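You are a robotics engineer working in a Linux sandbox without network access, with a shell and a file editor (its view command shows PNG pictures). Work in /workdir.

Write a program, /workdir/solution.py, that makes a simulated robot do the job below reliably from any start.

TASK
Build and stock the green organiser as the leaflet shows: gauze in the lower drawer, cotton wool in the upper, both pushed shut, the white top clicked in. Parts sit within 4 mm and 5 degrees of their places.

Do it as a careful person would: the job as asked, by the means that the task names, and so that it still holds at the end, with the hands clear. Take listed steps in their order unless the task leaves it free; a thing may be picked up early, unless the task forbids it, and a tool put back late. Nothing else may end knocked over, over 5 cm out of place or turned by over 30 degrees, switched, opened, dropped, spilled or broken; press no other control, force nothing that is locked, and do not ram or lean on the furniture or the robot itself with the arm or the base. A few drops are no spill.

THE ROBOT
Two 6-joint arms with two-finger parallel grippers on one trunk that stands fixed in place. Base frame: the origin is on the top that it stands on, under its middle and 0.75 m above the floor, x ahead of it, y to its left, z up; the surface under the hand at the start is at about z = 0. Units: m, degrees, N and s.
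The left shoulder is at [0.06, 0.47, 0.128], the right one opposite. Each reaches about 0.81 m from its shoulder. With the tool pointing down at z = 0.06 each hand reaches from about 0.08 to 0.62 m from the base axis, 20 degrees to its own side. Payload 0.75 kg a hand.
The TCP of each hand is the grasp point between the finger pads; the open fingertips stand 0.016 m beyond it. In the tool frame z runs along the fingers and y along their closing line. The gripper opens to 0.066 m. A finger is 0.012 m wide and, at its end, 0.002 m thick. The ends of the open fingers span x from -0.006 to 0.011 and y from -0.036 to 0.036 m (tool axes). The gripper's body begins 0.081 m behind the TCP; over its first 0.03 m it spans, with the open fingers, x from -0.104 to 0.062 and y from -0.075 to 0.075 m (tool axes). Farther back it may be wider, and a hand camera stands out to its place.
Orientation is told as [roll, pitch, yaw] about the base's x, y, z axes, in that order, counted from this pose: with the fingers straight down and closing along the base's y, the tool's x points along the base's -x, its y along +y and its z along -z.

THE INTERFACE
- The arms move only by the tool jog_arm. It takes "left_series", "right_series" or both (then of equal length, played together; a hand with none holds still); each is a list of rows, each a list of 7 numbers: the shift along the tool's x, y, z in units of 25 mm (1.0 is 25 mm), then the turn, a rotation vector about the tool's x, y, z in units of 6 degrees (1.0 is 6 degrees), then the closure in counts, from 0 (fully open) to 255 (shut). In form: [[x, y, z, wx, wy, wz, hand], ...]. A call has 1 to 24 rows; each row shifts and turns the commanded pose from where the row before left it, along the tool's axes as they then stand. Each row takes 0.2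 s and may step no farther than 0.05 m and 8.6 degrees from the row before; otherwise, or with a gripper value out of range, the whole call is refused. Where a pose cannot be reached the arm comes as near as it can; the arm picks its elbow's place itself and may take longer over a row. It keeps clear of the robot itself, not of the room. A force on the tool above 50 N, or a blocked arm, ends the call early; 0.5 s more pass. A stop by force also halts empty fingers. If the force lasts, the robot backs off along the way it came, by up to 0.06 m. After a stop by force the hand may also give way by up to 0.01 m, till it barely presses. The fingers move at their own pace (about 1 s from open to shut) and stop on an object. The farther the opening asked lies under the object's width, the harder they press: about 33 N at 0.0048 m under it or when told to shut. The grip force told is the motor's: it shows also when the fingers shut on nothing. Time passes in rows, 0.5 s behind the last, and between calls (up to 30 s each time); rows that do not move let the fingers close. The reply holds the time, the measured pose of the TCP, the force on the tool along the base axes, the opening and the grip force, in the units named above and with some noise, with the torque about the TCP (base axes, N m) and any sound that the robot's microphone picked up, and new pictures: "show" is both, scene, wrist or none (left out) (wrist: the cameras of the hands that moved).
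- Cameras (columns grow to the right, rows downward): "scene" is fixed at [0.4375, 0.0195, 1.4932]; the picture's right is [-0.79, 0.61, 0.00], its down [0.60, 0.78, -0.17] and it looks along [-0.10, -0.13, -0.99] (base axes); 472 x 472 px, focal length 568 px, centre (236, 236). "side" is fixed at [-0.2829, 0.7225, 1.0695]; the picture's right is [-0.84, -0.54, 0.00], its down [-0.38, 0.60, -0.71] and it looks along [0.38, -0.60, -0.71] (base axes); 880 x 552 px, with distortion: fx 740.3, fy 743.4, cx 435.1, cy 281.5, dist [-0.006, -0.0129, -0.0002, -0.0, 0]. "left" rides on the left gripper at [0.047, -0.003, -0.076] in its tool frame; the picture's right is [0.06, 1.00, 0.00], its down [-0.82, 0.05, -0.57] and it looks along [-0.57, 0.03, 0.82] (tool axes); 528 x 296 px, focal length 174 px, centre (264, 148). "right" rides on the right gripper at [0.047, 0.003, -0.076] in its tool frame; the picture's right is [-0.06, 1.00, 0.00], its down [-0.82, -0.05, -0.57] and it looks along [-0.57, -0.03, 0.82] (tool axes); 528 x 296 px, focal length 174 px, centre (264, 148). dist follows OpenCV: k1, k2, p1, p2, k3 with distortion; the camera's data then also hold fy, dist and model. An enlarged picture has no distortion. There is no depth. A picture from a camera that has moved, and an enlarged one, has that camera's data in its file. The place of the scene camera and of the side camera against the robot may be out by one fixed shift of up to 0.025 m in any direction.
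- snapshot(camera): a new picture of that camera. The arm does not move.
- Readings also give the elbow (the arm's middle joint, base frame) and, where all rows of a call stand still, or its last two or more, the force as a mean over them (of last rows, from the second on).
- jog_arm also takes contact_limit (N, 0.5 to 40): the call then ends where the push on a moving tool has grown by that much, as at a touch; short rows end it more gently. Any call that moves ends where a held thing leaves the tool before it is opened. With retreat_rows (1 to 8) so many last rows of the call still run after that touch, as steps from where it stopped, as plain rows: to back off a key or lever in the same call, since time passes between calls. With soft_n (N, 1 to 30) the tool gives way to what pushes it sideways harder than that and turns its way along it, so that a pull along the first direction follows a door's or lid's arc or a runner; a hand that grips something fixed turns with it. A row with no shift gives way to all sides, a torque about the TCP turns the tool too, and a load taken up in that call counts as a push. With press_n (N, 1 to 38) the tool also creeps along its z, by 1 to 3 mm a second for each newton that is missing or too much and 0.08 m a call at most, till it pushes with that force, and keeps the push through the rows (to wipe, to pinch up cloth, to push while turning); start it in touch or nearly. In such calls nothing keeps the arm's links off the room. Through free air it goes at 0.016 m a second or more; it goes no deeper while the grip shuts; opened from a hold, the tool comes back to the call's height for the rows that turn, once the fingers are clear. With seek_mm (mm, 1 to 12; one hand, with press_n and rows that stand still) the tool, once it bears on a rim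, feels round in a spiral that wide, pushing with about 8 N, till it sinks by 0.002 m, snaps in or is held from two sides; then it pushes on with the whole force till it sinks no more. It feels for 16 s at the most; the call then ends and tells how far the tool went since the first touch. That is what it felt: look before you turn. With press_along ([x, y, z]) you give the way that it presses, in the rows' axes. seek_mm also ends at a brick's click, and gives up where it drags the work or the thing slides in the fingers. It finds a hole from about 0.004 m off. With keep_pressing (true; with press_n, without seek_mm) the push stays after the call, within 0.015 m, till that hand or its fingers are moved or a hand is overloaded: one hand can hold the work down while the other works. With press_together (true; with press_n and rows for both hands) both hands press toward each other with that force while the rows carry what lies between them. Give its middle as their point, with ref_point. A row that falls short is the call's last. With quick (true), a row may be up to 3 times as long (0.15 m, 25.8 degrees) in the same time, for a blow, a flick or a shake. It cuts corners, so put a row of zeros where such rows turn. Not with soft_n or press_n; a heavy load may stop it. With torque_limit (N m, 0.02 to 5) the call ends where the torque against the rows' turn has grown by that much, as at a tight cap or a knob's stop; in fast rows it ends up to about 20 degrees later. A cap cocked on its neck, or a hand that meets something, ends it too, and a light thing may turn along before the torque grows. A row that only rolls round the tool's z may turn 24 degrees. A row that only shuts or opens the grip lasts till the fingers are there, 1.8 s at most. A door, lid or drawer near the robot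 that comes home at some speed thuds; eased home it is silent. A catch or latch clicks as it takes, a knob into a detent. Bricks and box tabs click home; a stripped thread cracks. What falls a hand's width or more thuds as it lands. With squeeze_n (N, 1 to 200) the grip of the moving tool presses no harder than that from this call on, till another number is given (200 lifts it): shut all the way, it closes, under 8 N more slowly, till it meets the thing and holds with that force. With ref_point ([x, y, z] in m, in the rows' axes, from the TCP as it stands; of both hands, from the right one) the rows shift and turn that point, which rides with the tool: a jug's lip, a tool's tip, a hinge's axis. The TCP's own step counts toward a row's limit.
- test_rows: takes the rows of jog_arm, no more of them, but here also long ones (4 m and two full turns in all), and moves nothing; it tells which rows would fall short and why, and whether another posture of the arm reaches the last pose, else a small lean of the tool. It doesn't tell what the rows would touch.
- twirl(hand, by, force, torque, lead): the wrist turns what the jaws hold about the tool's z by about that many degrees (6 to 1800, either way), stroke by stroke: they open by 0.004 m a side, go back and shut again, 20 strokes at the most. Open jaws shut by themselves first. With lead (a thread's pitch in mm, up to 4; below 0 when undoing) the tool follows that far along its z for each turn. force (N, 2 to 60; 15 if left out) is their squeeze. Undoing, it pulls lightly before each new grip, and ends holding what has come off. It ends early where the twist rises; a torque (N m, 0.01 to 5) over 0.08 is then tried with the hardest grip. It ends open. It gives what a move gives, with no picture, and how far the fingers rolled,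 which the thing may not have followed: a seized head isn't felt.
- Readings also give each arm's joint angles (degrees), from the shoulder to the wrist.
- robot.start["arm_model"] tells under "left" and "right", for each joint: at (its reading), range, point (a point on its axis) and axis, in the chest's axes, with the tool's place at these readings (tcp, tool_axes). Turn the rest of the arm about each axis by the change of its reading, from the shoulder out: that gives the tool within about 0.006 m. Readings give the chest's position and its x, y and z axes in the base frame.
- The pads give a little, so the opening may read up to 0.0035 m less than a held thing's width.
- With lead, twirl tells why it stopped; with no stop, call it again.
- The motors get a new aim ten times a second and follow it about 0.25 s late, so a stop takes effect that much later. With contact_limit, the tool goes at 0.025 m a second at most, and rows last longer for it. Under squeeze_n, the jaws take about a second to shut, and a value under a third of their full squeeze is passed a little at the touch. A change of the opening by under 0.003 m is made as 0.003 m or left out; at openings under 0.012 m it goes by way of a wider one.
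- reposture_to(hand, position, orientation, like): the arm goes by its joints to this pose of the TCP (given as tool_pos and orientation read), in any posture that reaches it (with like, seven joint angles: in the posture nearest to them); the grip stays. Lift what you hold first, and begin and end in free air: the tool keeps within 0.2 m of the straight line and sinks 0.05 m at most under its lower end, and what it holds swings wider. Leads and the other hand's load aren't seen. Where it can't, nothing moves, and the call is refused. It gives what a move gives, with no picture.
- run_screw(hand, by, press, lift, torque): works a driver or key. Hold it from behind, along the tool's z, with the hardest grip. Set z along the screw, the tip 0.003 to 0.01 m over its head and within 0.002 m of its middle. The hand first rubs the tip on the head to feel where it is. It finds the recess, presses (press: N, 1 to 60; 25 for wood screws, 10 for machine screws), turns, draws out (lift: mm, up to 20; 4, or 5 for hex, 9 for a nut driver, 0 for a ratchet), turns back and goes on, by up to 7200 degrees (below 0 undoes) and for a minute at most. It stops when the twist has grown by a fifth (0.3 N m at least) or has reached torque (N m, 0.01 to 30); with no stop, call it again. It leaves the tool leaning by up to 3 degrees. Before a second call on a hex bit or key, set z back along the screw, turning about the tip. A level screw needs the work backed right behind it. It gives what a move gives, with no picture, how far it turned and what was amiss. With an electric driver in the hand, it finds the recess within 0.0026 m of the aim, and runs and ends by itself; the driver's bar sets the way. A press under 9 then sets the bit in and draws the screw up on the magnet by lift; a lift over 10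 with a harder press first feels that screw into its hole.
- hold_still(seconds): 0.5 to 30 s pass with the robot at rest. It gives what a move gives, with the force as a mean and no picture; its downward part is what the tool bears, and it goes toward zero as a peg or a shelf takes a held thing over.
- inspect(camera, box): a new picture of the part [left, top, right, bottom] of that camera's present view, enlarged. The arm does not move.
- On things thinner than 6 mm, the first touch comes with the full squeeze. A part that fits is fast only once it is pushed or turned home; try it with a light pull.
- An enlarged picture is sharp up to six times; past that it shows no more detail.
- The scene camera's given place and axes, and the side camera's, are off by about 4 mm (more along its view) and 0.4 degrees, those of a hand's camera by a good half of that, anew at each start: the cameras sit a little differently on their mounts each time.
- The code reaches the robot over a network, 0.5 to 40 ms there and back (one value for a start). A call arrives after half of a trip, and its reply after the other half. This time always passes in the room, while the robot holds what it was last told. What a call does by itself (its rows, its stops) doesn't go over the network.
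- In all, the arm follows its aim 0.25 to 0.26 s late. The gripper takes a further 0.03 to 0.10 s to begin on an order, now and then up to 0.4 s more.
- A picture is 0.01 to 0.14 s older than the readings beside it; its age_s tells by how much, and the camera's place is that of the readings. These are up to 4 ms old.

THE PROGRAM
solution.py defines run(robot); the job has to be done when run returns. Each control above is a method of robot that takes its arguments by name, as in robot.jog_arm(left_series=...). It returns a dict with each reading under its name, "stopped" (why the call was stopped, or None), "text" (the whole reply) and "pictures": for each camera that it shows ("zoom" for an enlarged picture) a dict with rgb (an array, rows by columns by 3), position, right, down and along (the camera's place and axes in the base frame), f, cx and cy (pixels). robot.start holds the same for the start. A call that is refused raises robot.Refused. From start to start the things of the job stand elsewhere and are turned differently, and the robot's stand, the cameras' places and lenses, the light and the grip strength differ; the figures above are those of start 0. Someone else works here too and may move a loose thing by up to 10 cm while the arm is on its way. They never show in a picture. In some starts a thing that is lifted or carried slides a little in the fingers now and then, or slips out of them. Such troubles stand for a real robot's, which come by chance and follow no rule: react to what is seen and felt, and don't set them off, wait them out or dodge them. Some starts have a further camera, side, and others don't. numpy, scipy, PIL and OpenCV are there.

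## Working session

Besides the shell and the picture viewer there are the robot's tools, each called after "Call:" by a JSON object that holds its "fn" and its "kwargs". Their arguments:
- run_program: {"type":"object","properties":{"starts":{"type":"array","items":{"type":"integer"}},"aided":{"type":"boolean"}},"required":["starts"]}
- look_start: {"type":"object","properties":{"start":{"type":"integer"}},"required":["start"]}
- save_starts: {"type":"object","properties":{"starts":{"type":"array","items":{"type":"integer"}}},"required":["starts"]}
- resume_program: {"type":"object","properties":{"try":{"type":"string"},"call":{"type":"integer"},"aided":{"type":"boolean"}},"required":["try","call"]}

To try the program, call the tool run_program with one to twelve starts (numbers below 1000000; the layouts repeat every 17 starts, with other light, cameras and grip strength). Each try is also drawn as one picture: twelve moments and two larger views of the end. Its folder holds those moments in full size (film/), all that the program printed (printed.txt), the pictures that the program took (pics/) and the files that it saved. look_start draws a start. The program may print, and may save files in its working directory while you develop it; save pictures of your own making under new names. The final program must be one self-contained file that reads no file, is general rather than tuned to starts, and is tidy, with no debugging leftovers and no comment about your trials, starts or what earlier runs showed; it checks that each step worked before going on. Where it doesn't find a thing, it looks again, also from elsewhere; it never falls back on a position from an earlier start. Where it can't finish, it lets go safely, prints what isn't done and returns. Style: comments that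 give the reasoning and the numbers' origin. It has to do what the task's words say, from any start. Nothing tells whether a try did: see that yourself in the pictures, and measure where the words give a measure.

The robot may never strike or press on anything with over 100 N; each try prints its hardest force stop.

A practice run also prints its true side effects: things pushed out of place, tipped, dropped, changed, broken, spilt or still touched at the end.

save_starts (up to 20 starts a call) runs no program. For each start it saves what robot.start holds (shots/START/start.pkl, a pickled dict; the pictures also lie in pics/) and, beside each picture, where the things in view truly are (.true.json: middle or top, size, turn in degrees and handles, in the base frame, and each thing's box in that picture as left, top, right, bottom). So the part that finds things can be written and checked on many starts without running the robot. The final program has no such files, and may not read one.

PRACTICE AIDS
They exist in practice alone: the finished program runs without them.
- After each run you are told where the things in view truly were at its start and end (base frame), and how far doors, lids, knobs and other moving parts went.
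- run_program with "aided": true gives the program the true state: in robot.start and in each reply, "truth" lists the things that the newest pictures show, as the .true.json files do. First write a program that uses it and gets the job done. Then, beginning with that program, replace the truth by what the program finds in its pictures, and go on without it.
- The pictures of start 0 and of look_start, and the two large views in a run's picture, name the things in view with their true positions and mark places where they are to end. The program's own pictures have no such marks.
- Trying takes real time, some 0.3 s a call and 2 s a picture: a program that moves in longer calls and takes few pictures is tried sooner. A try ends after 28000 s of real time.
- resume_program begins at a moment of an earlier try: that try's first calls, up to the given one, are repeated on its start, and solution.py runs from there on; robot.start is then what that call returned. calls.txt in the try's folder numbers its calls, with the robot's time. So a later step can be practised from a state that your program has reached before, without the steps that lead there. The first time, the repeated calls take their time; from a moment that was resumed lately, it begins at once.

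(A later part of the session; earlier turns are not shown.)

```bash
cd /workdir && cat src/g_arm.py src/h_bench.py
```

```text
# --------------------------------------------------------------------------------------
# Moving an arm. Postures and poses are the true ones, that is, the readings plus the joints' offsets.
# --------------------------------------------------------------------------------------

ROW_TIME, MAX_ROWS = 0.2, 23   # a call's 24th row is kept for settling
ROW_UNITS = np.repeat([25 * MM, 6 * DEG], 3)
FULL_OPENING = 66 * MM
EMPTY = 0.7 * MM         # the thinnest wall reads more than twice this in the grip
FRICTION = np.array([0.12, 0.62, 0.45, 0.03, 0.2, 0.2]) * DEG   # how far each joint trails its aim
STIFFNESS = np.array([43, 265, 227, 78, 37, 10])                # N m per radian by which a joint is held off its aim
SCATTER = 0.12 * DEG     # a joint sticks and slips, so each of its moves ends about this far off
FREE = 14 * MM           # room kept on the way through open air


@dataclass
class Hand:
    opening: float = FULL_OPENING
    load: Thing = None
    grip: np.ndarray = None       # the load's pose in the tool frame


class Arm:
    def __init__(self, bench, name):
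        self.bench, self.name = bench, name
        start = bench.robot.start
        self.chain = Chain(start["arm_model"][name], np.array(start["chest position"]))
        self.hand, self.closure = Hand(), 0
        self.offsets = np.zeros(6)
        self.take_readings(start)
        self.given_mount = inverse(self.read_tool) @ given_camera(start["pictures"][name])
        self.mount = self.given_mount
        self.berth = 15 * MM      # till the offsets are known
        self.forget_command()

    def take_readings(self, reply):
        roll, pitch, yaw = np.radians(reply[self.name + "_orientation"])
        self.read_tool = pose(reply[self.name + "_tool_pos"], rot(EZ * yaw) @ rot(EY * pitch) @ rot(EX * roll)) @ DOWN
        self.hand.opening = max(reply[self.name + "_gripper_width"], 0.0)
        load = self.hand.load
        if load and self.hand.opening < EMPTY:
            self.hand.load = None
            self.bench.lose(load)
        elif load:
            load.pose = self.tool @ self.hand.grip

    def forget_command(self):
        """At the start and after a stop, the robot's aim is about where the tool is."""
        self.command, self.droop = self.read_tool, np.zeros(6)

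    @property
    def joints(self):
        return self.chain.joints(self.read_tool) + self.offsets

    @property
    def tool(self):
        return self.chain.tool(self.joints)

    @property
    def other(self):
        return next(arm for arm in self.bench.arms if arm is not self)

    def strain(self, q):
        return strain(q - self.offsets)

    # ---- room

    def parts(self, postures, hand):
        upper, fore, tool = self.chain.frames(np.atleast_2d(postures))
        parts = [(UPPER_ARM, upper), (FOREARM, fore), (OUTRIGGER, tool), (PALM, tool), (fingers(round(hand.opening / MM)), tool)]
        return parts + ([(hand.load.solids, tool @ hand.grip)] if hand.load else [])

    def bodies(self, postures=None, hand=None, berth=0.0):
        parts = self.parts(self.joints if postures is None else postures, hand or Hand(self.hand.opening))
        return [Body(solids, T, berth + self.berth) for solids, poses in parts for T in poses]

    def obstacles(self):
        return self.bench.bodies() + self.other.bodies(berth=6 * MM)

    def clearance(self, postures, hand, obstacles, enough=FREE):
        """For each posture, the least room around the arm and its load, up to `enough`."""
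        parts = self.parts(postures, hand)
        least = FOREARM.gaps(OUTRIGGER, inverse(parts[1][1]) @ parts[2][1], 1 * MM) + enough - 1 * MM
        for body in obstacles:
            if body is not hand.load:
                back, berth = inverse(body.pose), math.hypot(body.berth, self.berth)
                for solids, poses in parts[1:] if body.solids is PEDESTAL else parts:
                    least = np.minimum(least, body.solids.gaps(solids, back @ poses, enough + berth) - berth)
        return least

    def is_free(self, postures, obstacles, hand=None):
        return self.clearance(postures, hand or self.hand, obstacles) > FREE - 0.1 * MM

    # ---- rows

    def jog(self, rows, **options):
        reply = self.bench.call("jog_arm", **{self.name + "_series": rows}, **options)
        if reply["stopped"]:
            self.forget_command()
        return reply

    def follow(self, postures, in_air=True, may_stop=True):
        """One row for each posture and one to settle. Each joint's aim leads it by its friction and droop."""
        start, here, side, rows = self.joints, self.joints, np.zeros(6), []
        trust = np.where(np.abs(postures[-1] - here) > 4 * DEG, 0.7, 0.3)
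        for q in (*postures, postures[-1]):
            moves = np.abs(q - here) > 0.04 * DEG
            here, side = np.where(moves, q, here), np.where(moves, np.sign(q - here), side)
            aim = self.chain.tool(here - self.offsets + self.droop + side * FRICTION)
            step = numbers(inverse(self.command) @ aim)
            step /= max(1, norm(step[:3]) / (49 * MM), norm(step[3:]) / (8.4 * DEG))   # the longest row allowed
            rows.append([*map(float, step / ROW_UNITS), self.closure])
            self.command = self.command @ small(step)
        reply = self.jog(rows)
        if reply["stopped"] and may_stop:
            self.back_off([start, *postures])
            raise Setback(f"the {self.name} arm was {reply['stopped']}")
        if in_air:
            self.droop += trust * np.abs(side) * np.clip(here - self.joints, -1.5 * DEG, 1.5 * DEG)
        return reply

    def back_off(self, postures):
        """Goes back the way it came, and from now on keeps farther from the furniture that was near."""
        here = self.joints
        for body in self.bench.fixtures[1:]:
            body.berth += 5 * MM * (not self.is_free(here, [body])[0])
        self.follow(postures[max(sweep(postures, here).argmin() - 1, 0)::-1], in_air=False, may_stop=False)

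    def swing(self, goal):
        """Straight through joint space, easing in and out."""
        start = self.joints
        tools = self.chain.tool(np.linspace(start, goal, 11))
        pace = np.max([np.divide(gap(a, b), (34 * MM, 6 * DEG)) for a, b in zip(tools, tools[1:])]) * 10
        calls = math.ceil(pace / (MAX_ROWS - 3) + 1e-9)
        for end in np.linspace(start, goal, calls + 1)[1:]:
            rows = np.arange(math.ceil(pace / calls) + 2)
            speed = np.minimum(np.minimum(rows + 1, rows[::-1] + 1), 3)
            self.follow(self.joints + np.outer(np.cumsum(speed) / speed.sum(), end - self.joints))

    def line(self, start, goal, step, turn_step=4 * DEG):
        distance, angle = gap(start, goal)
        count = max(1, math.ceil(max(distance / step, angle / turn_step)))
        return self.chain.joints(np.array([between(start, goal, (k + 1) / count) for k in range(count)]))

    def glide(self, *goals, speed=0.06, in_air=True):
        """The tool goes along straight lines."""
        postures = np.vstack([self.line(a, b, speed * ROW_TIME) for a, b in zip((self.tool, *goals), goals)])
        for part in np.array_split(postures, math.ceil(len(postures) / MAX_ROWS)):
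            self.follow(part, in_air)

    def steer(self, goal, points, gauge):
        """Corrects till the points (tool frame) are where the goal has them, by as few joints as will do.
        The gauge is a matrix that turns a miss into parts of what is allowed."""
        def misses(q):
            return ((apply(goal, points) - apply(self.chain.tool(q), points)) @ gauge).ravel()

        for _ in range(5):
            here, miss = self.joints, misses(self.joints)
            if np.abs(miss).max() < 1:
                return
            if sweep(here, self.chain.joints(goal)) > 12 * MM:
                self.glide(goal)
                continue
            rates = np.transpose([(miss - misses(here + 1e-4 * axis)) / 1e-4 for axis in np.eye(6)])
            choices = []
            for used in itertools.product((1, 0), repeat=6):
                change = np.linalg.lstsq(rates * used, miss, rcond=1e-3)[0]
                choices.append((norm(miss - rates @ change) ** 2 + norm(rates * used * SCATTER) ** 2, change))
            change = min(choices, key=lambda choice: choice[0])[1]
            if not change.any():
                return
            self.follow([here + change])

    def press(self, force):
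        """Leans the fingertips on what they touch and eases off again. Each joint's aim is moved by just
        what gives its share of the force, so that nothing is pushed sideways."""
        here = self.joints
        tips = apply_each(self.chain.tool(here + 1e-4 * np.eye(6)), TIP * EZ[None])[:, 0]
        torques = (tips - apply(self.tool, TIP * EZ)) @ force / 1e-4
        return self.follow(here + np.outer(np.r_[0.1:1:8j, 1, 1, 1:0:5j], torques / STIFFNESS), in_air=False)

    @contextmanager
    def venture(self):
        """Whatever is done within, a setback brings the tool straight back to where it is now."""
        start = self.tool
        try:
            yield
        except Setback:
            self.glide(start, speed=0.03, in_air=False)
            raise

    def set_opening(self, opening, **options):
        closure = round(255 * (1 - min(opening / FULL_OPENING, 1)))
        if closure != self.closure:
            self.closure = closure
            self.jog([[0.0] * 6 + [closure]], **options)

    # ---- routes

    def stations(self, count):
        """Random easy postures with the hand above the clutter."""
        random = self.bench.random
        places = self.chain.shoulder * (1, 1, 0) + random.uniform((-0.16, -0.5, CLUTTER + 0.04), (0.44, 0.5, 0.38), (count, 3))
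        q = self.chain.joints(np.array([pose(p, rot(np.r_[random.normal(0, 0.35, 2), 0]) @ rot(EZ * random.uniform(-4, 4))) @ DOWN
                                        for p in places]))
        return q[self.strain(q) < 1]

    def travel(self, goal):
        if sweep(goal, self.joints) > 2 * MM:
            for q in Router(self, goal).route():
                self.swing(q)

    def travel_to_any(self, postures, reserved=()):
        """Goes to the first of the postures that is free, also of the reserved bodies, and within reach."""
        obstacles = self.obstacles() + list(reserved)
        free = (q for q in postures if self.strain(q) < np.inf and self.is_free(q, obstacles)[0])
        for q in itertools.islice(free, 3):
            try:
                return self.travel(q)
            except Setback:
                continue
        raise Setback(f"no free place for the {self.name} arm")

    def give_way(self, reserved):
        """Leaves the reserved bodies' space, if it can with 50 mm to spare."""
        if not self.is_free(self.joints, reserved)[0]:
            stations = self.stations(800)
            room = self.clearance(stations, self.hand, reserved, 50 * MM)
            self.travel_to_any(stations[np.argsort(sweep(stations, self.joints) - 10 * room)], reserved)

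    def viewpoints(self, target, distances, slants, count=800):
        """Postures that put the target into the upper half of the picture, which the fingers leave clear."""
        random = self.bench.random
        tools = [pose(target) @ turn(EZ, random.uniform(-math.pi, math.pi)) @ turn(EY, random.uniform(*slants) * DEG)
                 @ shift(z=random.uniform(*distances)) @ DOWN @ turn(EZ, random.uniform(-math.pi, math.pi))
                 @ turn(EX, -18 * DEG) @ inverse(self.mount) for _ in range(count)]
        q = self.chain.joints(np.array(tools))
        return q[self.strain(q) < 1]


class Router:
    """Finds postures for an arm to swing through; if it can, over the clutter, which may have been moved."""

    STEP = 12 * MM

    def __init__(self, arm, goal):
        self.arm, self.obstacles, self.ends = arm, arm.obstacles(), np.array([arm.joints, goal])
        self.rooms = arm.clearance(self.ends, arm.hand, self.obstacles).clip((-np.inf, 0)) - 1.5 * MM
        self.growth, self.plenty = 0.06, FREE - 0.1 * MM

    def roomy(self, q):
        """Near a tight end, less room will do."""
        need = (self.rooms + self.growth * sweep(q[:, None], self.ends)).min(1).clip(max=self.plenty)
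        return self.arm.clearance(q, self.arm.hand, self.obstacles) >= need

    def passes(self, a, b):
        q = np.linspace(a, b, 3 + int(sweep(a, b) / self.STEP))
        return all(self.roomy(q[k::3]).all() for k in range(3))

    def raised(self, q):
        arm = self.arm
        lowest = min(apply(poses[0], solids.corners)[:, 2].min() for solids, poses in arm.parts(q, arm.hand)[2:])
        for rise in np.arange(arm.bench.table + CLUTTER + FREE - lowest, 10 * MM, -30 * MM):
            higher = arm.chain.joints(shift(z=rise) @ arm.chain.tool(q))
            if arm.strain(higher) < np.inf and self.passes(q, higher):
                return [q, higher]
        return [q]

    def targets(self, routes):
        """Postures anywhere, and around the ends of the routes."""
        arm, random = self.arm, self.arm.bench.random
        tips = np.array([routes[k][-1] for k in random.integers(len(routes), size=30)])
        nudges = np.array([pose(step) for step in random.normal(0, 0.07, (len(tips), 3))])
        q = np.vstack([arm.stations(30), arm.chain.joints(nudges @ arm.chain.tool(tips)),
                       tips + random.normal(0, 20 * DEG, tips.shape) * random.integers(2, size=tips.shape)])
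        return q[arm.strain(q) < np.inf]

    def grow(self, routes, targets):
        """Adds to the routes the nearest one's extension toward each target, as far as there is room. Returns these."""
        tips = np.array([route[-1] for route in routes])
        nearest = sweep(targets[:, None], tips).argmin(1)
        ends, going = tips[nearest], np.arange(len(targets))
        while len(going):
            parts = (np.arange(4) * self.STEP / (sweep(targets[going], ends[going])[:, None] + 1e-9)).clip(max=1)
            q = ends[going, None] + parts[..., None] * (targets - ends)[going, None]
            steps = self.roomy(q[:, 1:].reshape(-1, 6)).reshape(-1, 3).cumprod(1).sum(1)
            ends[going] = q[np.arange(len(q)), steps]
            going = going[(steps == 3) & (parts[:, 3] < 1)]
        longer = [routes[k] + [end] for k, end in zip(nearest, ends)]
        routes += [route for route in longer if sweep(*route[-2:]) > MM]
        return longer

    def shortened(self, route):
        short, rest = route[:1], route[1:]
        while rest:
            k = next((k for k in range(len(rest) - 1, 0, -1) if self.passes(short[-1], rest[k])), 0)
            short, rest = short + [rest[k]], rest[k + 1:]
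        return short

    def route(self):
        if sweep(*self.ends) < 0.1 and self.passes(*self.ends):
            return self.ends[1:]
        out, home = map(self.raised, self.ends)
        if self.passes(out[-1], home[-1]):
            return out[1:] + home[::-1]
        # Two trees of routes grow from the ends by turns, till they meet. Each round settles for less room.
        trees = [out, out[:1]], [home, home[:1]]
        for k, (self.growth, self.plenty) in enumerate(np.linspace((self.growth, self.plenty), (0, -0.7 * self.arm.berth), 40)):
            grown = self.grow(trees[k % 2], self.targets(trees[k % 2]))
            answers = self.grow(trees[1 - k % 2], np.array([route[-1] for route in grown]))
            whole = [(a + b[-2::-1])[::(-1) ** k] for a, b in zip(grown, answers) if sweep(a[-1], b[-1]) < MM]
            if whole:
                return self.shortened(min(whole, key=lambda route: sweep(route[1:], route[:-1]).sum()))[1:]
        raise Setback(f"no free way for the {self.arm.name} arm")


# --------------------------------------------------------------------------------------
# The robot, its cameras and what it knows of the bench
# --------------------------------------------------------------------------------------

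class Bench:
    def __init__(self, robot):
        self.robot = robot
        self.random = np.random.default_rng(0)
        self.arms = [Arm(self, "left"), Arm(self, "right")]
        self.lenses = {name: View(robot.start["pictures"][name]) for name in ("scene", "left", "right")}
        self.things, self.fixtures, self.boards = [], [], []
        self.unseen = [Body(ANYWHERE, pose())]   # space in which things may stand that are not yet found
        self.lost = []            # the things whose place is not known
        self.shell, self.table, self.workplace = Thing("shell", SHELL, pose(), 1.08), 0.0, pose()

    @property
    def loose(self):
        return [thing for thing in self.things if not self.in_shell(thing)]

    def in_shell(self, thing):
        """Is it the shell, or does it sit in the shell and go wherever that goes?"""
        points = apply(inverse(self.shell.pose) @ thing.pose, thing.solids.wire)
        return not self.holds(thing) and (np.abs(points[:, :2]) < self.shell.solids.high[:2] - 10 * MM).all(1).any()

    def holds(self, thing):
        return any(arm.hand.load is thing for arm in self.arms)

    def free_arm(self, point):
        return min(self.arms, key=lambda arm: (bool(arm.hand.load), norm(arm.chain.shoulder - point)))

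    def lose(self, thing):
        if thing in self.things and not self.holds(thing):
            self.things.remove(thing)
            self.lost.append(thing)

    def move_shell(self, T):
        motion = T @ inverse(self.shell.pose)
        for thing in list(filter(self.in_shell, self.things + self.lost)):
            thing.pose = motion @ thing.pose

    def call(self, control, **arguments):
        reply = getattr(self.robot, control)(**arguments)
        for arm in self.arms:
            arm.take_readings(reply)
        return reply

    def furnish(self, workplace, leaflet):
        self.workplace = workplace
        self.fixtures = [Body(TABLE, shift(z=self.table)), Body(MAST, pose(), 5 * MM), leaflet]
        self.fixtures += [Body(PEDESTAL, pose(arm.chain.shoulder)) for arm in self.arms]
        self.fixtures += [Body(solids, workplace, leaflet.berth) for solids in FURNITURE]

    def bodies(self, but=None):
        return [body for body in self.fixtures + self.boards + self.unseen + self.things if body is not but]

    def screens(self, eye=None):
        """What may hide things from an arm's camera, or else from the scene camera."""
        arms = [arm.bodies(berth=3 * MM) for arm in self.arms if arm is not eye]
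        own = [Body(fingers(round(eye.hand.opening / MM)), eye.tool, 1 * MM + eye.berth / 5)] if eye else []
        return self.things + [Body(body.solids, body.pose) for body in self.fixtures[1:]] + sum(arms, own)

    def look(self, eye, points=None, margin=0.0):
        """A view from an arm's camera or the scene camera, enlarged to show the points with a margin."""
        name = eye.name if eye else "scene"
        lens = self.lenses[name].but(camera=eye.tool @ eye.mount) if eye else self.lenses[name]
        low, high = np.zeros(2), lens.size
        if points is not None:
            spread = np.concatenate([points + margin * way for way in np.vstack([np.eye(3), -np.eye(3)])])
            pixels = lens.pixels(spread).clip(0, lens.size)
            span = lens.size * max(1 / 6, *(np.ptp(pixels, axis=0) / lens.size))   # sharp up to six times
            low = ((pixels.min(0) + pixels.max(0) - span) / 2).clip(0, lens.size - span)
            high = low + span
        picture = self.robot.inspect(camera=name, box=[round(float(v)) for v in (*low, *high)])["pictures"]["zoom"]
        if eye:
            eye.read_tool = given_camera(picture) @ inverse(eye.given_mount)   # finer than the readings
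        return View(picture, eye.tool @ eye.mount if eye else lens.camera, self.screens(eye))


def adjust(bench, sightings):
    """Finds the joints' offsets, the cameras' mounts and the shell's pose and size that explain all
    sightings of the shell, each given as (arm, joint readings, camera, fit). Returns their misfits."""
    shell = bench.shell

    def unpack(x):
        return (shell.pose @ level(*x[:4]), shell.scale * (1 + x[4]),
                {arm: (v[:6], arm.given_mount @ small(v[6:])) for arm, v in zip(bench.arms, x[5:].reshape(2, 12))})

    # Beyond the fit's own doubt, the arms' bending is left unexplained, most of it up and down.
    weights = [inverse(np.linalg.cholesky((fit.covariance + doubt((0.5, 0.5, 1.2), 0.12))[:6, :6])) for *_, fit in sightings]
    spread = np.r_[0.05, 0.05, 0.05, 0.2, 0.03, np.tile(np.repeat([2 * DEG, 2 * DEG, 3 * MM, 0.4 * DEG], 3), 2)]

    def residuals(x):
        T, scale, arms = unpack(x)
        rows = []
        for (arm, readings, camera, fit), weight in zip(sightings, weights):
            offsets, mount = arms[arm]
            seen = scaled(inverse(camera) @ fit.pose, scale / fit.scale)   # one picture cannot tell size from distance
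            rows.append(weight @ numbers(inverse(arm.chain.tool(readings + offsets) @ mount @ seen) @ T))
        return np.concatenate(rows + [x / spread])

    result = least_squares(residuals, np.zeros(len(spread)), x_scale=spread, loss="soft_l1", f_scale=3.0)
    T, scale, arms = unpack(result.x)
    shell.resize(T, scale)
    bench.table = T[2, 3]
    for arm, (offsets, mount) in arms.items():
        arm.offsets, arm.mount = offsets, mount
    return np.abs(result.fun[:6 * len(sightings)]).reshape(-1, 6).max(1)


def calibrate(bench):
    """Each arm looks at the shell from postures that differ as much as they can."""
    shell, sightings = bench.shell, []
    for arm in bench.arms:
        postures = arm.viewpoints(shell.centre, (0.2, 0.32), (0, 42), 1500)
        postures = postures[arm.is_free(postures, bench.bodies())]
        chosen = sorted(postures, key=lambda q: sweep(q, arm.joints))[:1]
        while len(chosen) < min(7, len(postures)):
            chosen.append(max(postures, key=lambda q: min(norm((q - c) / postures.std(0)) for c in chosen)))
        arm.other.give_way(arm.bodies([arm.joints, *chosen], berth=6 * MM))
        while chosen:
            chosen.sort(key=lambda q: -sweep(q, arm.joints))
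            with suppress(Setback):
                arm.travel(chosen.pop())
                known = sum(sighting[0] is arm for sighting in sightings)
                view = bench.look(arm, shell.corners, 10 * MM if known > 1 else 40 * MM)
                fit = locate(view, shell, doubt(20, 5), 60, shell.yawed(5, 5), (0.92, 0.96, 1, 1.04, 1.08))
                if fit.match > 0.45:
                    sightings.append((arm, arm.joints - arm.offsets, view.camera, fit))
                    adjust(bench, sightings)
    if sightings:
        sightings = list(itertools.compress(sightings, adjust(bench, sightings) < 8))
    if any(sum(sighting[0] is arm for sighting in sightings) < 5 for arm in bench.arms):
        raise Setback("too few views of the shell agree")
    adjust(bench, sightings)
    for arm in bench.arms:
        arm.berth = 0.0
```

```bash
cd /workdir && cat src/i_watch.py src/k_survey.py src/f_world.py
```

```text
# --------------------------------------------------------------------------------------
# Looking closely
# --------------------------------------------------------------------------------------

def vantage(arm, things, points, gauge, slants, screens, reserved=()):
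    """Brings an arm's camera to where the things' edges tell most about the places of the points."""
    lens, obstacles = arm.bench.lenses[arm.name], arm.bench.bodies() + list(reserved)
    postures = [arm.joints]
    for distances, angles in (((0.19, 0.3), slants), ((0.22, 0.42), slants), ((0.2, 0.42), (10, 70))):
        if len(postures) < 30:
            more = arm.viewpoints(points.mean(0), distances, angles, 1500)[:250]
            postures += list(more[arm.is_free(more, obstacles, Hand())][:50])

    def cost(q):
        tool = arm.chain.tool(q)
        view = lens.but(camera=tool @ arm.mount, screens=[*screens, *things, Body(fingers(66), tool, 3 * MM)])
        variance = 0.0
        for thing in things:
            seen = view.without(thing).edges(thing.shape, thing.pose, thing.scale)
            weight, motion = edge_motion(view, thing.shape, thing.pose, thing.scale, *seen)
            covariance = inverse((motion.T * weight) @ motion * 4 + inverse(doubt(5, 3, 0.003)))[:6, :6]
            for point in points:
                rates = gauge.T @ adjoint(pose(-point) @ thing.pose)[:3]
                variance += np.trace(rates @ covariance @ rates.T)
        return math.log(variance) / 2 + 0.3 * arm.strain(q) + 0.4 * math.sqrt(sweep(q, arm.joints))

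    postures = sorted(postures, key=cost)[:10]
    if not reserved:
        arm.other.give_way(arm.bodies(postures[0], Hand(), 10 * MM))
    arm.travel_to_any(postures, reserved)
    arm.set_opening(FULL_OPENING)


def examine(bench, thing, T):
    """Tells whether a lost thing is at about that pose, and if so notes it exactly, tilt included."""
    shell, guess = bench.shell, thing.placed(T)
    arm = bench.free_arm(guess.centre)
    try:
        vantage(arm, [guess], guess.corners, np.eye(3), (15, 45), bench.things + bench.fixtures)
    except Setback:
        return False
    view = bench.look(arm, guess.corners, 25 * MM)
    if bench.in_shell(guess) and shell in bench.things:
        relative = inverse(shell.pose) @ T
        bench.move_shell(locate(view, shell, doubt(3, 0.6), 30).pose)
        guess.pose = shell.pose @ relative
    covariance = doubt((10, 10, 5), (0.3, 0.3, 6) if thing is shell else (5, 5, 6), about=thing.solids.middle)
    # From afar, a drawer's two ends may be mistaken for each other.
    guesses = [guess.placed(guess.pose @ turned) for turned in HALF_TURNS[:1 + (thing.shape is DRAWER)]]
    fit = max((locate(view, guess, covariance, 50, guess.yawed(6, 6), (0.96, 1, 1.04)) for guess in guesses), key=lambda fit: fit.evidence)
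    if fit.match < 0.42 or fit.support < 25:
        return False
    if thing is shell:
        bench.move_shell(fit.pose)
    thing.pose = fit.pose
    bench.lost.remove(thing)
    bench.things.append(thing)
    return True


class Watch:
    """Measures a thing against the shell while an arm puts it in. The other arm's camera sees both from
    the side. Poses are kept as the working arm has them; what the two arms differ by is found as well."""

    def __init__(self, job, place, postures, points, gauge):
        """The view is chosen for the thing at `place` and the arm in the first of its postures."""
        arm, thing = job.arm, job.thing
        self.bench, self.arm, self.thing, self.play = job.bench, arm, thing, job.play
        self.site, self.error = pose(apply(place, points).mean(0)), np.eye(4)
        vantage(arm.other, [thing.placed(place), self.bench.shell], apply(place, points), gauge, job.slants,
                self.bench.bodies(but=thing) + arm.bodies(postures[0]), arm.bodies([arm.joints, *postures], arm.hand, 15 * MM))

    def doubts(self, body):
        """How far off a body is as a rule, how far if it has been pushed or has slid, and variants for that case."""
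        arm = self.arm
        if body is self.bench.shell:
            return doubt((3, 3, 2), (0.4, 0.4, 1.2))[:6, :6], doubt((20, 20, 0), (0, 0, 5))[:6, :6], body.yawed(9, 3)
        if body is not arm.hand.load:
            usual, jump = (doubt(*spread, about=body.solids.middle)[:6, :6] for spread in self.play)
            return usual, jump, body.yawed(10, 5)
        carry = adjoint(inverse(arm.hand.grip))   # between the pads it can slide and swivel, but hardly anything else
        usual, jump = (carry @ doubt(*spread)[:6, :6] @ carry.T for spread in (((3, 1, 3), (2, 3, 1.5)), ((10, 0, 10), (2, 15, 0))))
        return usual, jump, swivelled(body.pose, arm.tool[:3, 3], arm.tool[:3, 1], range(-25, 26, 5))

    def measure(self, shell_only=False):
        bench, arm, thing, shell = self.bench, self.arm, self.thing, self.bench.shell
        spread = block_diag(self.doubts(shell)[0], self.doubts(thing)[0], doubt(3, 0.8)[:6, :6])

        def attempt(view, body, spread, *search):
            rates = np.hstack([adjoint(inverse(body.pose) @ shell.pose) * (body not in bench.loose), np.eye(6) * (body is thing),
                               -adjoint(inverse(body.pose) @ self.site) * (view is side)])
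            expected = rates @ spread @ rates.T
            growth = 0.2 * MM / norm(body.solids.high - body.solids.low)   # the model's sizes are that good
            fit = locate(view, body, block_diag(expected, growth ** 2), *search)
            gain = spread @ rates.T @ inverse(expected)
            return fit, gain, spread - gain @ (expected - fit.covariance[:6, :6]) @ gain.T

        for body in [shell] if shell_only else [shell, thing]:
            side, own = (bench.look(eye, body.corners, 25 * MM) for eye in (arm.other, arm))
            camera, side.camera, seen = side.camera, self.error @ side.camera, False
            for view in sorted((side, own), key=lambda view: -len(view.without(body).edges(body.shape, body.pose, body.scale)[0])):
                fit, gain, left = attempt(view, body, spread)
                if not seen and fit.match < 0.75 and fit.evidence < 200:
                    _, jump, variants = self.doubts(body)
                    wider = spread + block_diag(jump * (body is shell), jump * (body is thing), 0 * jump)
                    far = attempt(view, body, wider, 60, variants, (0.95, 1, 1.05))
                    if far[0].evidence > 1.2 * fit.evidence + 5:
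                        fit, gain, left = far
                if fit.match > 0.42 and fit.support > (12 if seen or body is thing else 60):
                    seen, spread = True, left
                    steps = (gain @ numbers(inverse(body.pose) @ fit.pose)).reshape(3, 6)
                    bench.move_shell(shell.pose @ small(steps[0]))
                    thing.pose = thing.pose @ small(steps[1])
                    self.error = self.site @ small(steps[2]) @ inverse(self.site) @ self.error
                    side.camera = self.error @ camera
            if not seen:
                bench.lose(body)
                raise Setback(f"the {body.name} is not where it should be")
        if arm.hand.load and not shell_only:
            arm.hand.grip = inverse(arm.tool) @ thing.pose


# --------------------------------------------------------------------------------------
# Finding things
# --------------------------------------------------------------------------------------

NEARBY = grid((-6 * MM, 6 * MM), (-6 * MM, 6 * MM), 2 * MM)


class Overview:
    """A whole picture, as maps that speak for (above 0) or against an edge or a colour.
    They say nothing where a known body hides the given height."""

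    PAD = 300

    def __init__(self, view, height):
        self.view, self.colours = view, colour_maps(view)
        cells = np.dstack(np.meshgrid(*(np.arange(1.5, side, 4) for side in view.size)))
        self.clear = cv2.resize(view.shows(view.at_height(cells, height), 0).astype(np.float32), tuple(view.size))
        edges = (edge_maps(view, 1.6) / 0.4).clip(0, 1)   # so that a pale thing's edges count as much as any
        maps = (np.dstack([edges, *self.colours.values()]) - 0.5) * self.clear[..., None]
        self.maps = np.pad(np.moveaxis(maps, -1, 0).copy(), [(0, 0)] + [(self.PAD, self.PAD)] * 2)
        self.wide = view.but(centre=view.centre + self.PAD, size=view.size + 2 * self.PAD, screens=[])

    def slide(self, thing, T, shifts):
        """The thing's best likeness (-1 to 1) at any of the shifts from a pose, and the pose that has it."""
        def some(index, count):
            return index[::len(index) // count + 1]

        def agreement(pixels, channels):
            cells = pixels.round().astype(int) @ strides + channels * self.maps[0].size
            return self.maps.take(slides[:, None] + cells, mode="clip").sum(1) / max(len(cells), 1)

        shape, wide = thing.shape, self.wide
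        middle, strides = thing.placed(T).centre, (1, wide.size[0])
        slides = (wide.pixels(middle + shifts) - wide.pixels(middle)).round().astype(int) @ strides
        index, pixels, normals = wide.edges(shape, T, thing.scale)
        sharp = some(np.flatnonzero(shape.weight[index] > 0.5), 150)
        colours = [agreement(some(spots, 60), 8 + list(self.colours).index(name)) for name, spots in wide.skin(shape, T, thing.scale)] or [0]
        likeness = agreement(pixels[sharp], direction_of(normals[sharp])) + (np.mean(colours, 0) + np.min(colours, 0)) / 2
        return likeness.max(), pose(shifts[likeness.argmax()]) @ T

    def best(self, thing, poses, shifts):
        return max((self.slide(thing, T, shifts) for T in poses), key=lambda item: item[0])

    def spot(self, thing, table):
        """The likeliest few poses of a thing that rests anywhere on the table, with their likeness."""
        view, shape = self.view, thing.shape
        height = view.camera[2, 3] - table
        size = round(norm(shape.high - shape.low) * view.f / height)
        hint = np.min([ndimage.maximum_filter(ndimage.uniform_filter(self.colours[name] * self.clear, 5), size // 2)
                       for name in set(shape.colours) & set(self.colours)], axis=0)
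        places = grid(*WORK_AREA, 6 * MM) + (table + BOARD * MM / 2) * EZ
        places = places[view.but(screens=[]).shows(places)]
        places = places[sample(hint, view.pixels(places + shape.middle[2] * EZ)) > 0.4]
        patches = places[:, :2] // (height / 5) @ (1, 100)   # within a patch the shape looks much the same
        found = []
        for patch, rest in itertools.product(np.unique(patches), RESTS[shape]):
            anchor = places[patches == patch].mean(0)
            count = math.ceil(np.ptp(apply(rest, shape.corners)[:, :2], axis=0).max() / (9 * MM))   # misses no corner by over 7 mm
            found += [self.slide(thing, level(*anchor, k * math.pi / count) @ scaled(rest, thing.scale), places[patches == patch] - anchor)
                      for k in range(2 * count)]
        chosen = []
        for _, T in sorted(found, key=lambda item: -item[0]):
            if len(chosen) < 10 and all(np.abs(thing.placed(T).corners - other.corners).max() > 40 * MM for other in chosen):
                chosen.append(thing.placed(T))
        return sorted((self.best(thing, other.yawed(4, 2), NEARBY) for other in chosen), key=lambda item: -item[0])[:3]


def find_workplace(bench, view, berth):
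    """Finds the leaflet, which stands ahead and to the right, and then the mat and the shelf on its two sides."""
    def find(thing, reach, turns):
        around = grid((-reach, reach), (-reach, reach), 5 * MM)
        thing.pose = Overview(view, bench.table).best(thing, thing.yawed(turns, 1), around)[1]
        thing.pose = locate(view, thing, doubt((12, 12, 1), (0.2, 0.2, 2), about=thing.solids.middle), 12, thing.yawed(4, 1)).pose
        view.screens.append(Body(thing.solids, thing.pose))
        return thing

    leaflet = find(Thing("leaflet", LEAFLET, shift(0.55, -0.25, bench.table), 1.0, berth), 0.2, 18)
    bench.furnish(find(Thing("workplace", WORKPLACE, leaflet.pose @ shift(-0.363, -0.183), 1.0), 0.045, 4).pose, leaflet)


def sight_shell(bench):
    """Takes the shell to be where the scene camera sees it, which may be 25 mm out."""
    clear_view(bench)
    bench.things = []
    shell = bench.shell
    for _, T in Overview(bench.look(None), bench.table).spot(shell, bench.table):
        view = bench.look(None, shell.placed(T).corners, 30 * MM)
        fit = max((locate(view, Thing(shell.name, SHELL, T, scale), doubt((10, 10, 1), (0.3, 0.3, 3), 0.02), 20)
                   for scale in np.arange(0.96, 1.21, 0.03)), key=lambda fit: fit.evidence)
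        if fit.match > 0.5:
            shell.resize(fit.pose, fit.scale)
            return bench.things.append(shell)
    raise Setback("the shell is not in sight")


def get_bearings(bench):
    """Finds the shell and the furniture, and by how much the arms and all cameras are out."""
    shell, lens = bench.shell, bench.lenses["scene"]
    find_workplace(bench, bench.look(None), 10 * MM)
    for _ in range(4):
        try:
            sight_shell(bench)
            before = lens.pixels(shell.corners)
            calibrate(bench)
            clear_view(bench)
        except Setback as setback:
            print(setback)
            continue
        seen = shell.placed(locate(bench.look(None, shell.corners, 40 * MM), shell, doubt(15, 0.6), 60, depths=(0.98, 1, 1.02)).pose)
        if np.abs(lens.pixels(seen.corners) - before).max() < 2:   # else it has been moved meanwhile
            lens.camera = pose(shell.centre - seen.centre) @ lens.camera
            return find_workplace(bench, bench.look(None).but(screens=sum((arm.bodies() for arm in bench.arms), [shell])), 5 * MM)
    raise Setback("the arms and cameras could not be calibrated on the shell")


def clear_view(bench):
    """Swings each arm to where it hides the least of the table from the scene camera."""
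    places = grid((0.15, 0.65), (-0.6, 0.45), 30 * MM)
    for arm in bench.arms:
        def cost(q):
            return 0.02 * sweep(q, arm.joints) - bench.lenses["scene"].but(screens=arm.bodies(q)).shows(places).mean()

        arm.travel_to_any(sorted([arm.joints, *arm.stations(500)], key=cost))


def outlooks(bench):
    """Whole pictures of the table: from the scene camera, then from the hands at one place after another."""
    clear_view(bench)
    yield bench.look(None)
    for target in ((0.45, -0.48), (0.45, 0.3), (0.55, -0.1), (0.22, -0.35), (0.2, 0.2), (0.2, -0.05)):
        target = np.array([*target, bench.table])
        arm = bench.free_arm(target)
        postures = sorted(arm.viewpoints(target, (0.3, 0.42), (0, 50)), key=lambda q: -arm.chain.tool(q)[2, 3])
        with suppress(Setback):
            arm.travel_to_any(postures)
            arm.set_opening(FULL_OPENING)
            yield bench.look(arm)


def search(bench):
    """Looks for the lost things. What looks like one from afar is examined from near by."""
    bench.unseen = [Body(ANYWHERE, pose())]
    for strictness in (1.0, 0.6):
        for view in outlooks(bench):
            for thing in list(bench.lost):
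                # Others may lie in the shell or on the rack, but the shell must not be taken for a drawer.
                overview = Overview(view, bench.table + (1 if thing.shape is DRAWER else 14) * MM)
                for likeness, T in overview.spot(thing, bench.table):
                    if likeness > strictness * LIKENESS.get(thing.shape, 0.55) and examine(bench, thing, T):
                        view.screens.append(thing)
                        break
            if not bench.lost:
                return


def roll_call(bench):
    """Sees whether all things are still where they were, and finds those that are not."""
    bench.call("hold_still", seconds=1.0)   # fingers that have lost a thing take that long to shut
    view = bench.look(None)
    for thing in (bench.shell, *bench.loose):
        if thing in bench.things and thing.shape in LIKENESS and not bench.holds(thing):
            overview = Overview(view.without(thing), thing.centre[2])
            shown = overview.view.shows(apply(thing.pose, thing.shape.skin * thing.scale)).mean()
            if shown > 0.5 and overview.slide(thing, thing.pose, NEARBY)[0] < 0.6 * shown * LIKENESS[thing.shape]:
                thing.haunts = [thing.pose]
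                bench.lose(thing)
    try:
        for thing in list(bench.lost):
            any(examine(bench, thing, T) for T in thing.haunts if norm((thing.placed(T).centre - thing.centre)[:2]) < 0.1)
        if bench.lost:
            search(bench)
    finally:
        bench.unseen = []


def unpack(bench, rack):
    """Replaces the rack by its dividers, and notes the boards, which low fingers and drawers must keep off."""
    view = bench.look(None)
    places = grid(*WORK_AREA, 4 * MM) + (bench.table + BOARD * MM / 2) * EZ
    wood = sample(ndimage.minimum_filter(colour_maps(view)["wood"], 3), view.pixels(places)) > 0.8
    places = places[wood & view.shows(places) & (rack.solids.distance(apply(inverse(rack.pose), places)) > 20 * MM)]
    places = places[np.linalg.norm(places - np.median(places, axis=0), axis=1) < 0.25]
    pegs = [box((-d.length / 2, d.length / 2), (-8, 8), (0, 12.5)) + (*d.racked, BOARD) for d in DIVIDERS]
    bench.boards = [Body(Solids([rack.solids.corner_sets[0], *np.multiply(pegs, MM * rack.scale)]), rack.pose)]
    if len(places) > 100:
        outline = cv2.boxPoints(cv2.minAreaRect(places[:, :2].astype(np.float32)))
        bench.boards.append(Body(Solids([prism(outline, (0, BOARD * MM * rack.scale))]), shift(z=bench.table)))
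    dividers = [Thing(d.name, d.shape, rack.pose @ rack.at(*d.racked, BOARD), rack.scale) for d in DIVIDERS]
    bench.things = [thing for thing in bench.things if thing is not rack] + dividers
    return dividers


# --------------------------------------------------------------------------------------
# What stands around the arms
# --------------------------------------------------------------------------------------

@dataclass(eq=False)
class Body:
    solids: Solids
    pose: np.ndarray
    berth: float = 0.0            # extra room that it gets because its place is in doubt


class Thing(Body):
    """A part of the kit, where it was last seen."""

    def __init__(self, name, shape, T, scale, berth=0.0):
        self.name, self.shape, self.berth = name, shape, berth
        self.haunts = []          # poses at which to look first if it gets lost near them
        self.resize(T, scale)

    def resize(self, T, scale):
        self.solids, self.pose, self.scale = Solids([corners * scale for corners in self.shape.corner_sets]), T, scale

    @property
    def corners(self):
        return apply(self.pose, self.solids.bounds)

    @property
    def centre(self):
        return apply(self.pose, self.solids.middle)

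    def placed(self, T):
        other = copy.copy(self)
        other.pose = T
        return other

    def yawed(self, limit, step):
        return swivelled(self.pose, self.centre, EZ, range(-limit, limit + 1, step))

    def at(self, x=0.0, y=0.0, z=0.0):
        """A shift given in the model's mm."""
        return pose(np.array([x, y, z]) * MM * self.scale)


def meet(a, b, room=4 * MM):
    """Do two bodies come nearer than that?"""
    return a.solids.gaps(b.solids, (inverse(a.pose) @ b.pose)[None], room)[0] < room


# The workplace (mm). Its frame lies on the table under the shelf's near front corner, x along the shelf.
SHELF = box((-6, 492), (-168, 0), (369, 390))
MAT = box((17, 576), (204, 1027), (-0.5, 0))
SAMPLE = [box((415, 575), (425, 677), (0, 45)), box((415, 575), (581, 677), (45, 110))]   # a finished organiser
WORKPLACE = Shape([SHELF, MAT, *SAMPLE], lambda x, y, z: "black" if z < 1 else "any", spacing=8)
FURNITURE = [solids_mm(SHELF, box((30, 492), (-168, -90), (390, 520)), box((50, 492), (-90, -15), (390, 440))),
             solids_mm(*[box((x, 576), (y, 690), (0, z)) for x, y, z in ((407, 415, 52), (407, 572, 118), (460, 415, 118))]),   # the sample
             solids_mm(box((-300, 620), (-200, -168), (0, 700))), solids_mm(box((576, 620), (-200, 1200), (0, 700)))]
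FURNITURE += [solids_mm([(x + d, y, z) for d in (-10, 10) for y, z in ((-168, 227), (-150, 227), (-168, 369), (-30, 369))])
              for x in (66, 397)]                                                   # the shelf's brackets
LEAFLET = Shape([[(x + d, y, z) for y in (-209, 209) for x, z in ((0, 0), (149, 261)) for d in (0, 3)]], "white", spacing=8)
TABLE = solids_mm(box((-600, 1200), (-1200, 1200), (-200, 0)))
CLUTTER = 135 * MM       # no part of the kit is taller, even standing on a board
ANYWHERE = solids_mm(box((180, 800), (-600, 600), (0, 121)), box((0, 180), (-340, 340), (0, 121)))   # where parts may stand
WORK_AREA = (-0.03, 0.68), (-0.65, 0.62)
```

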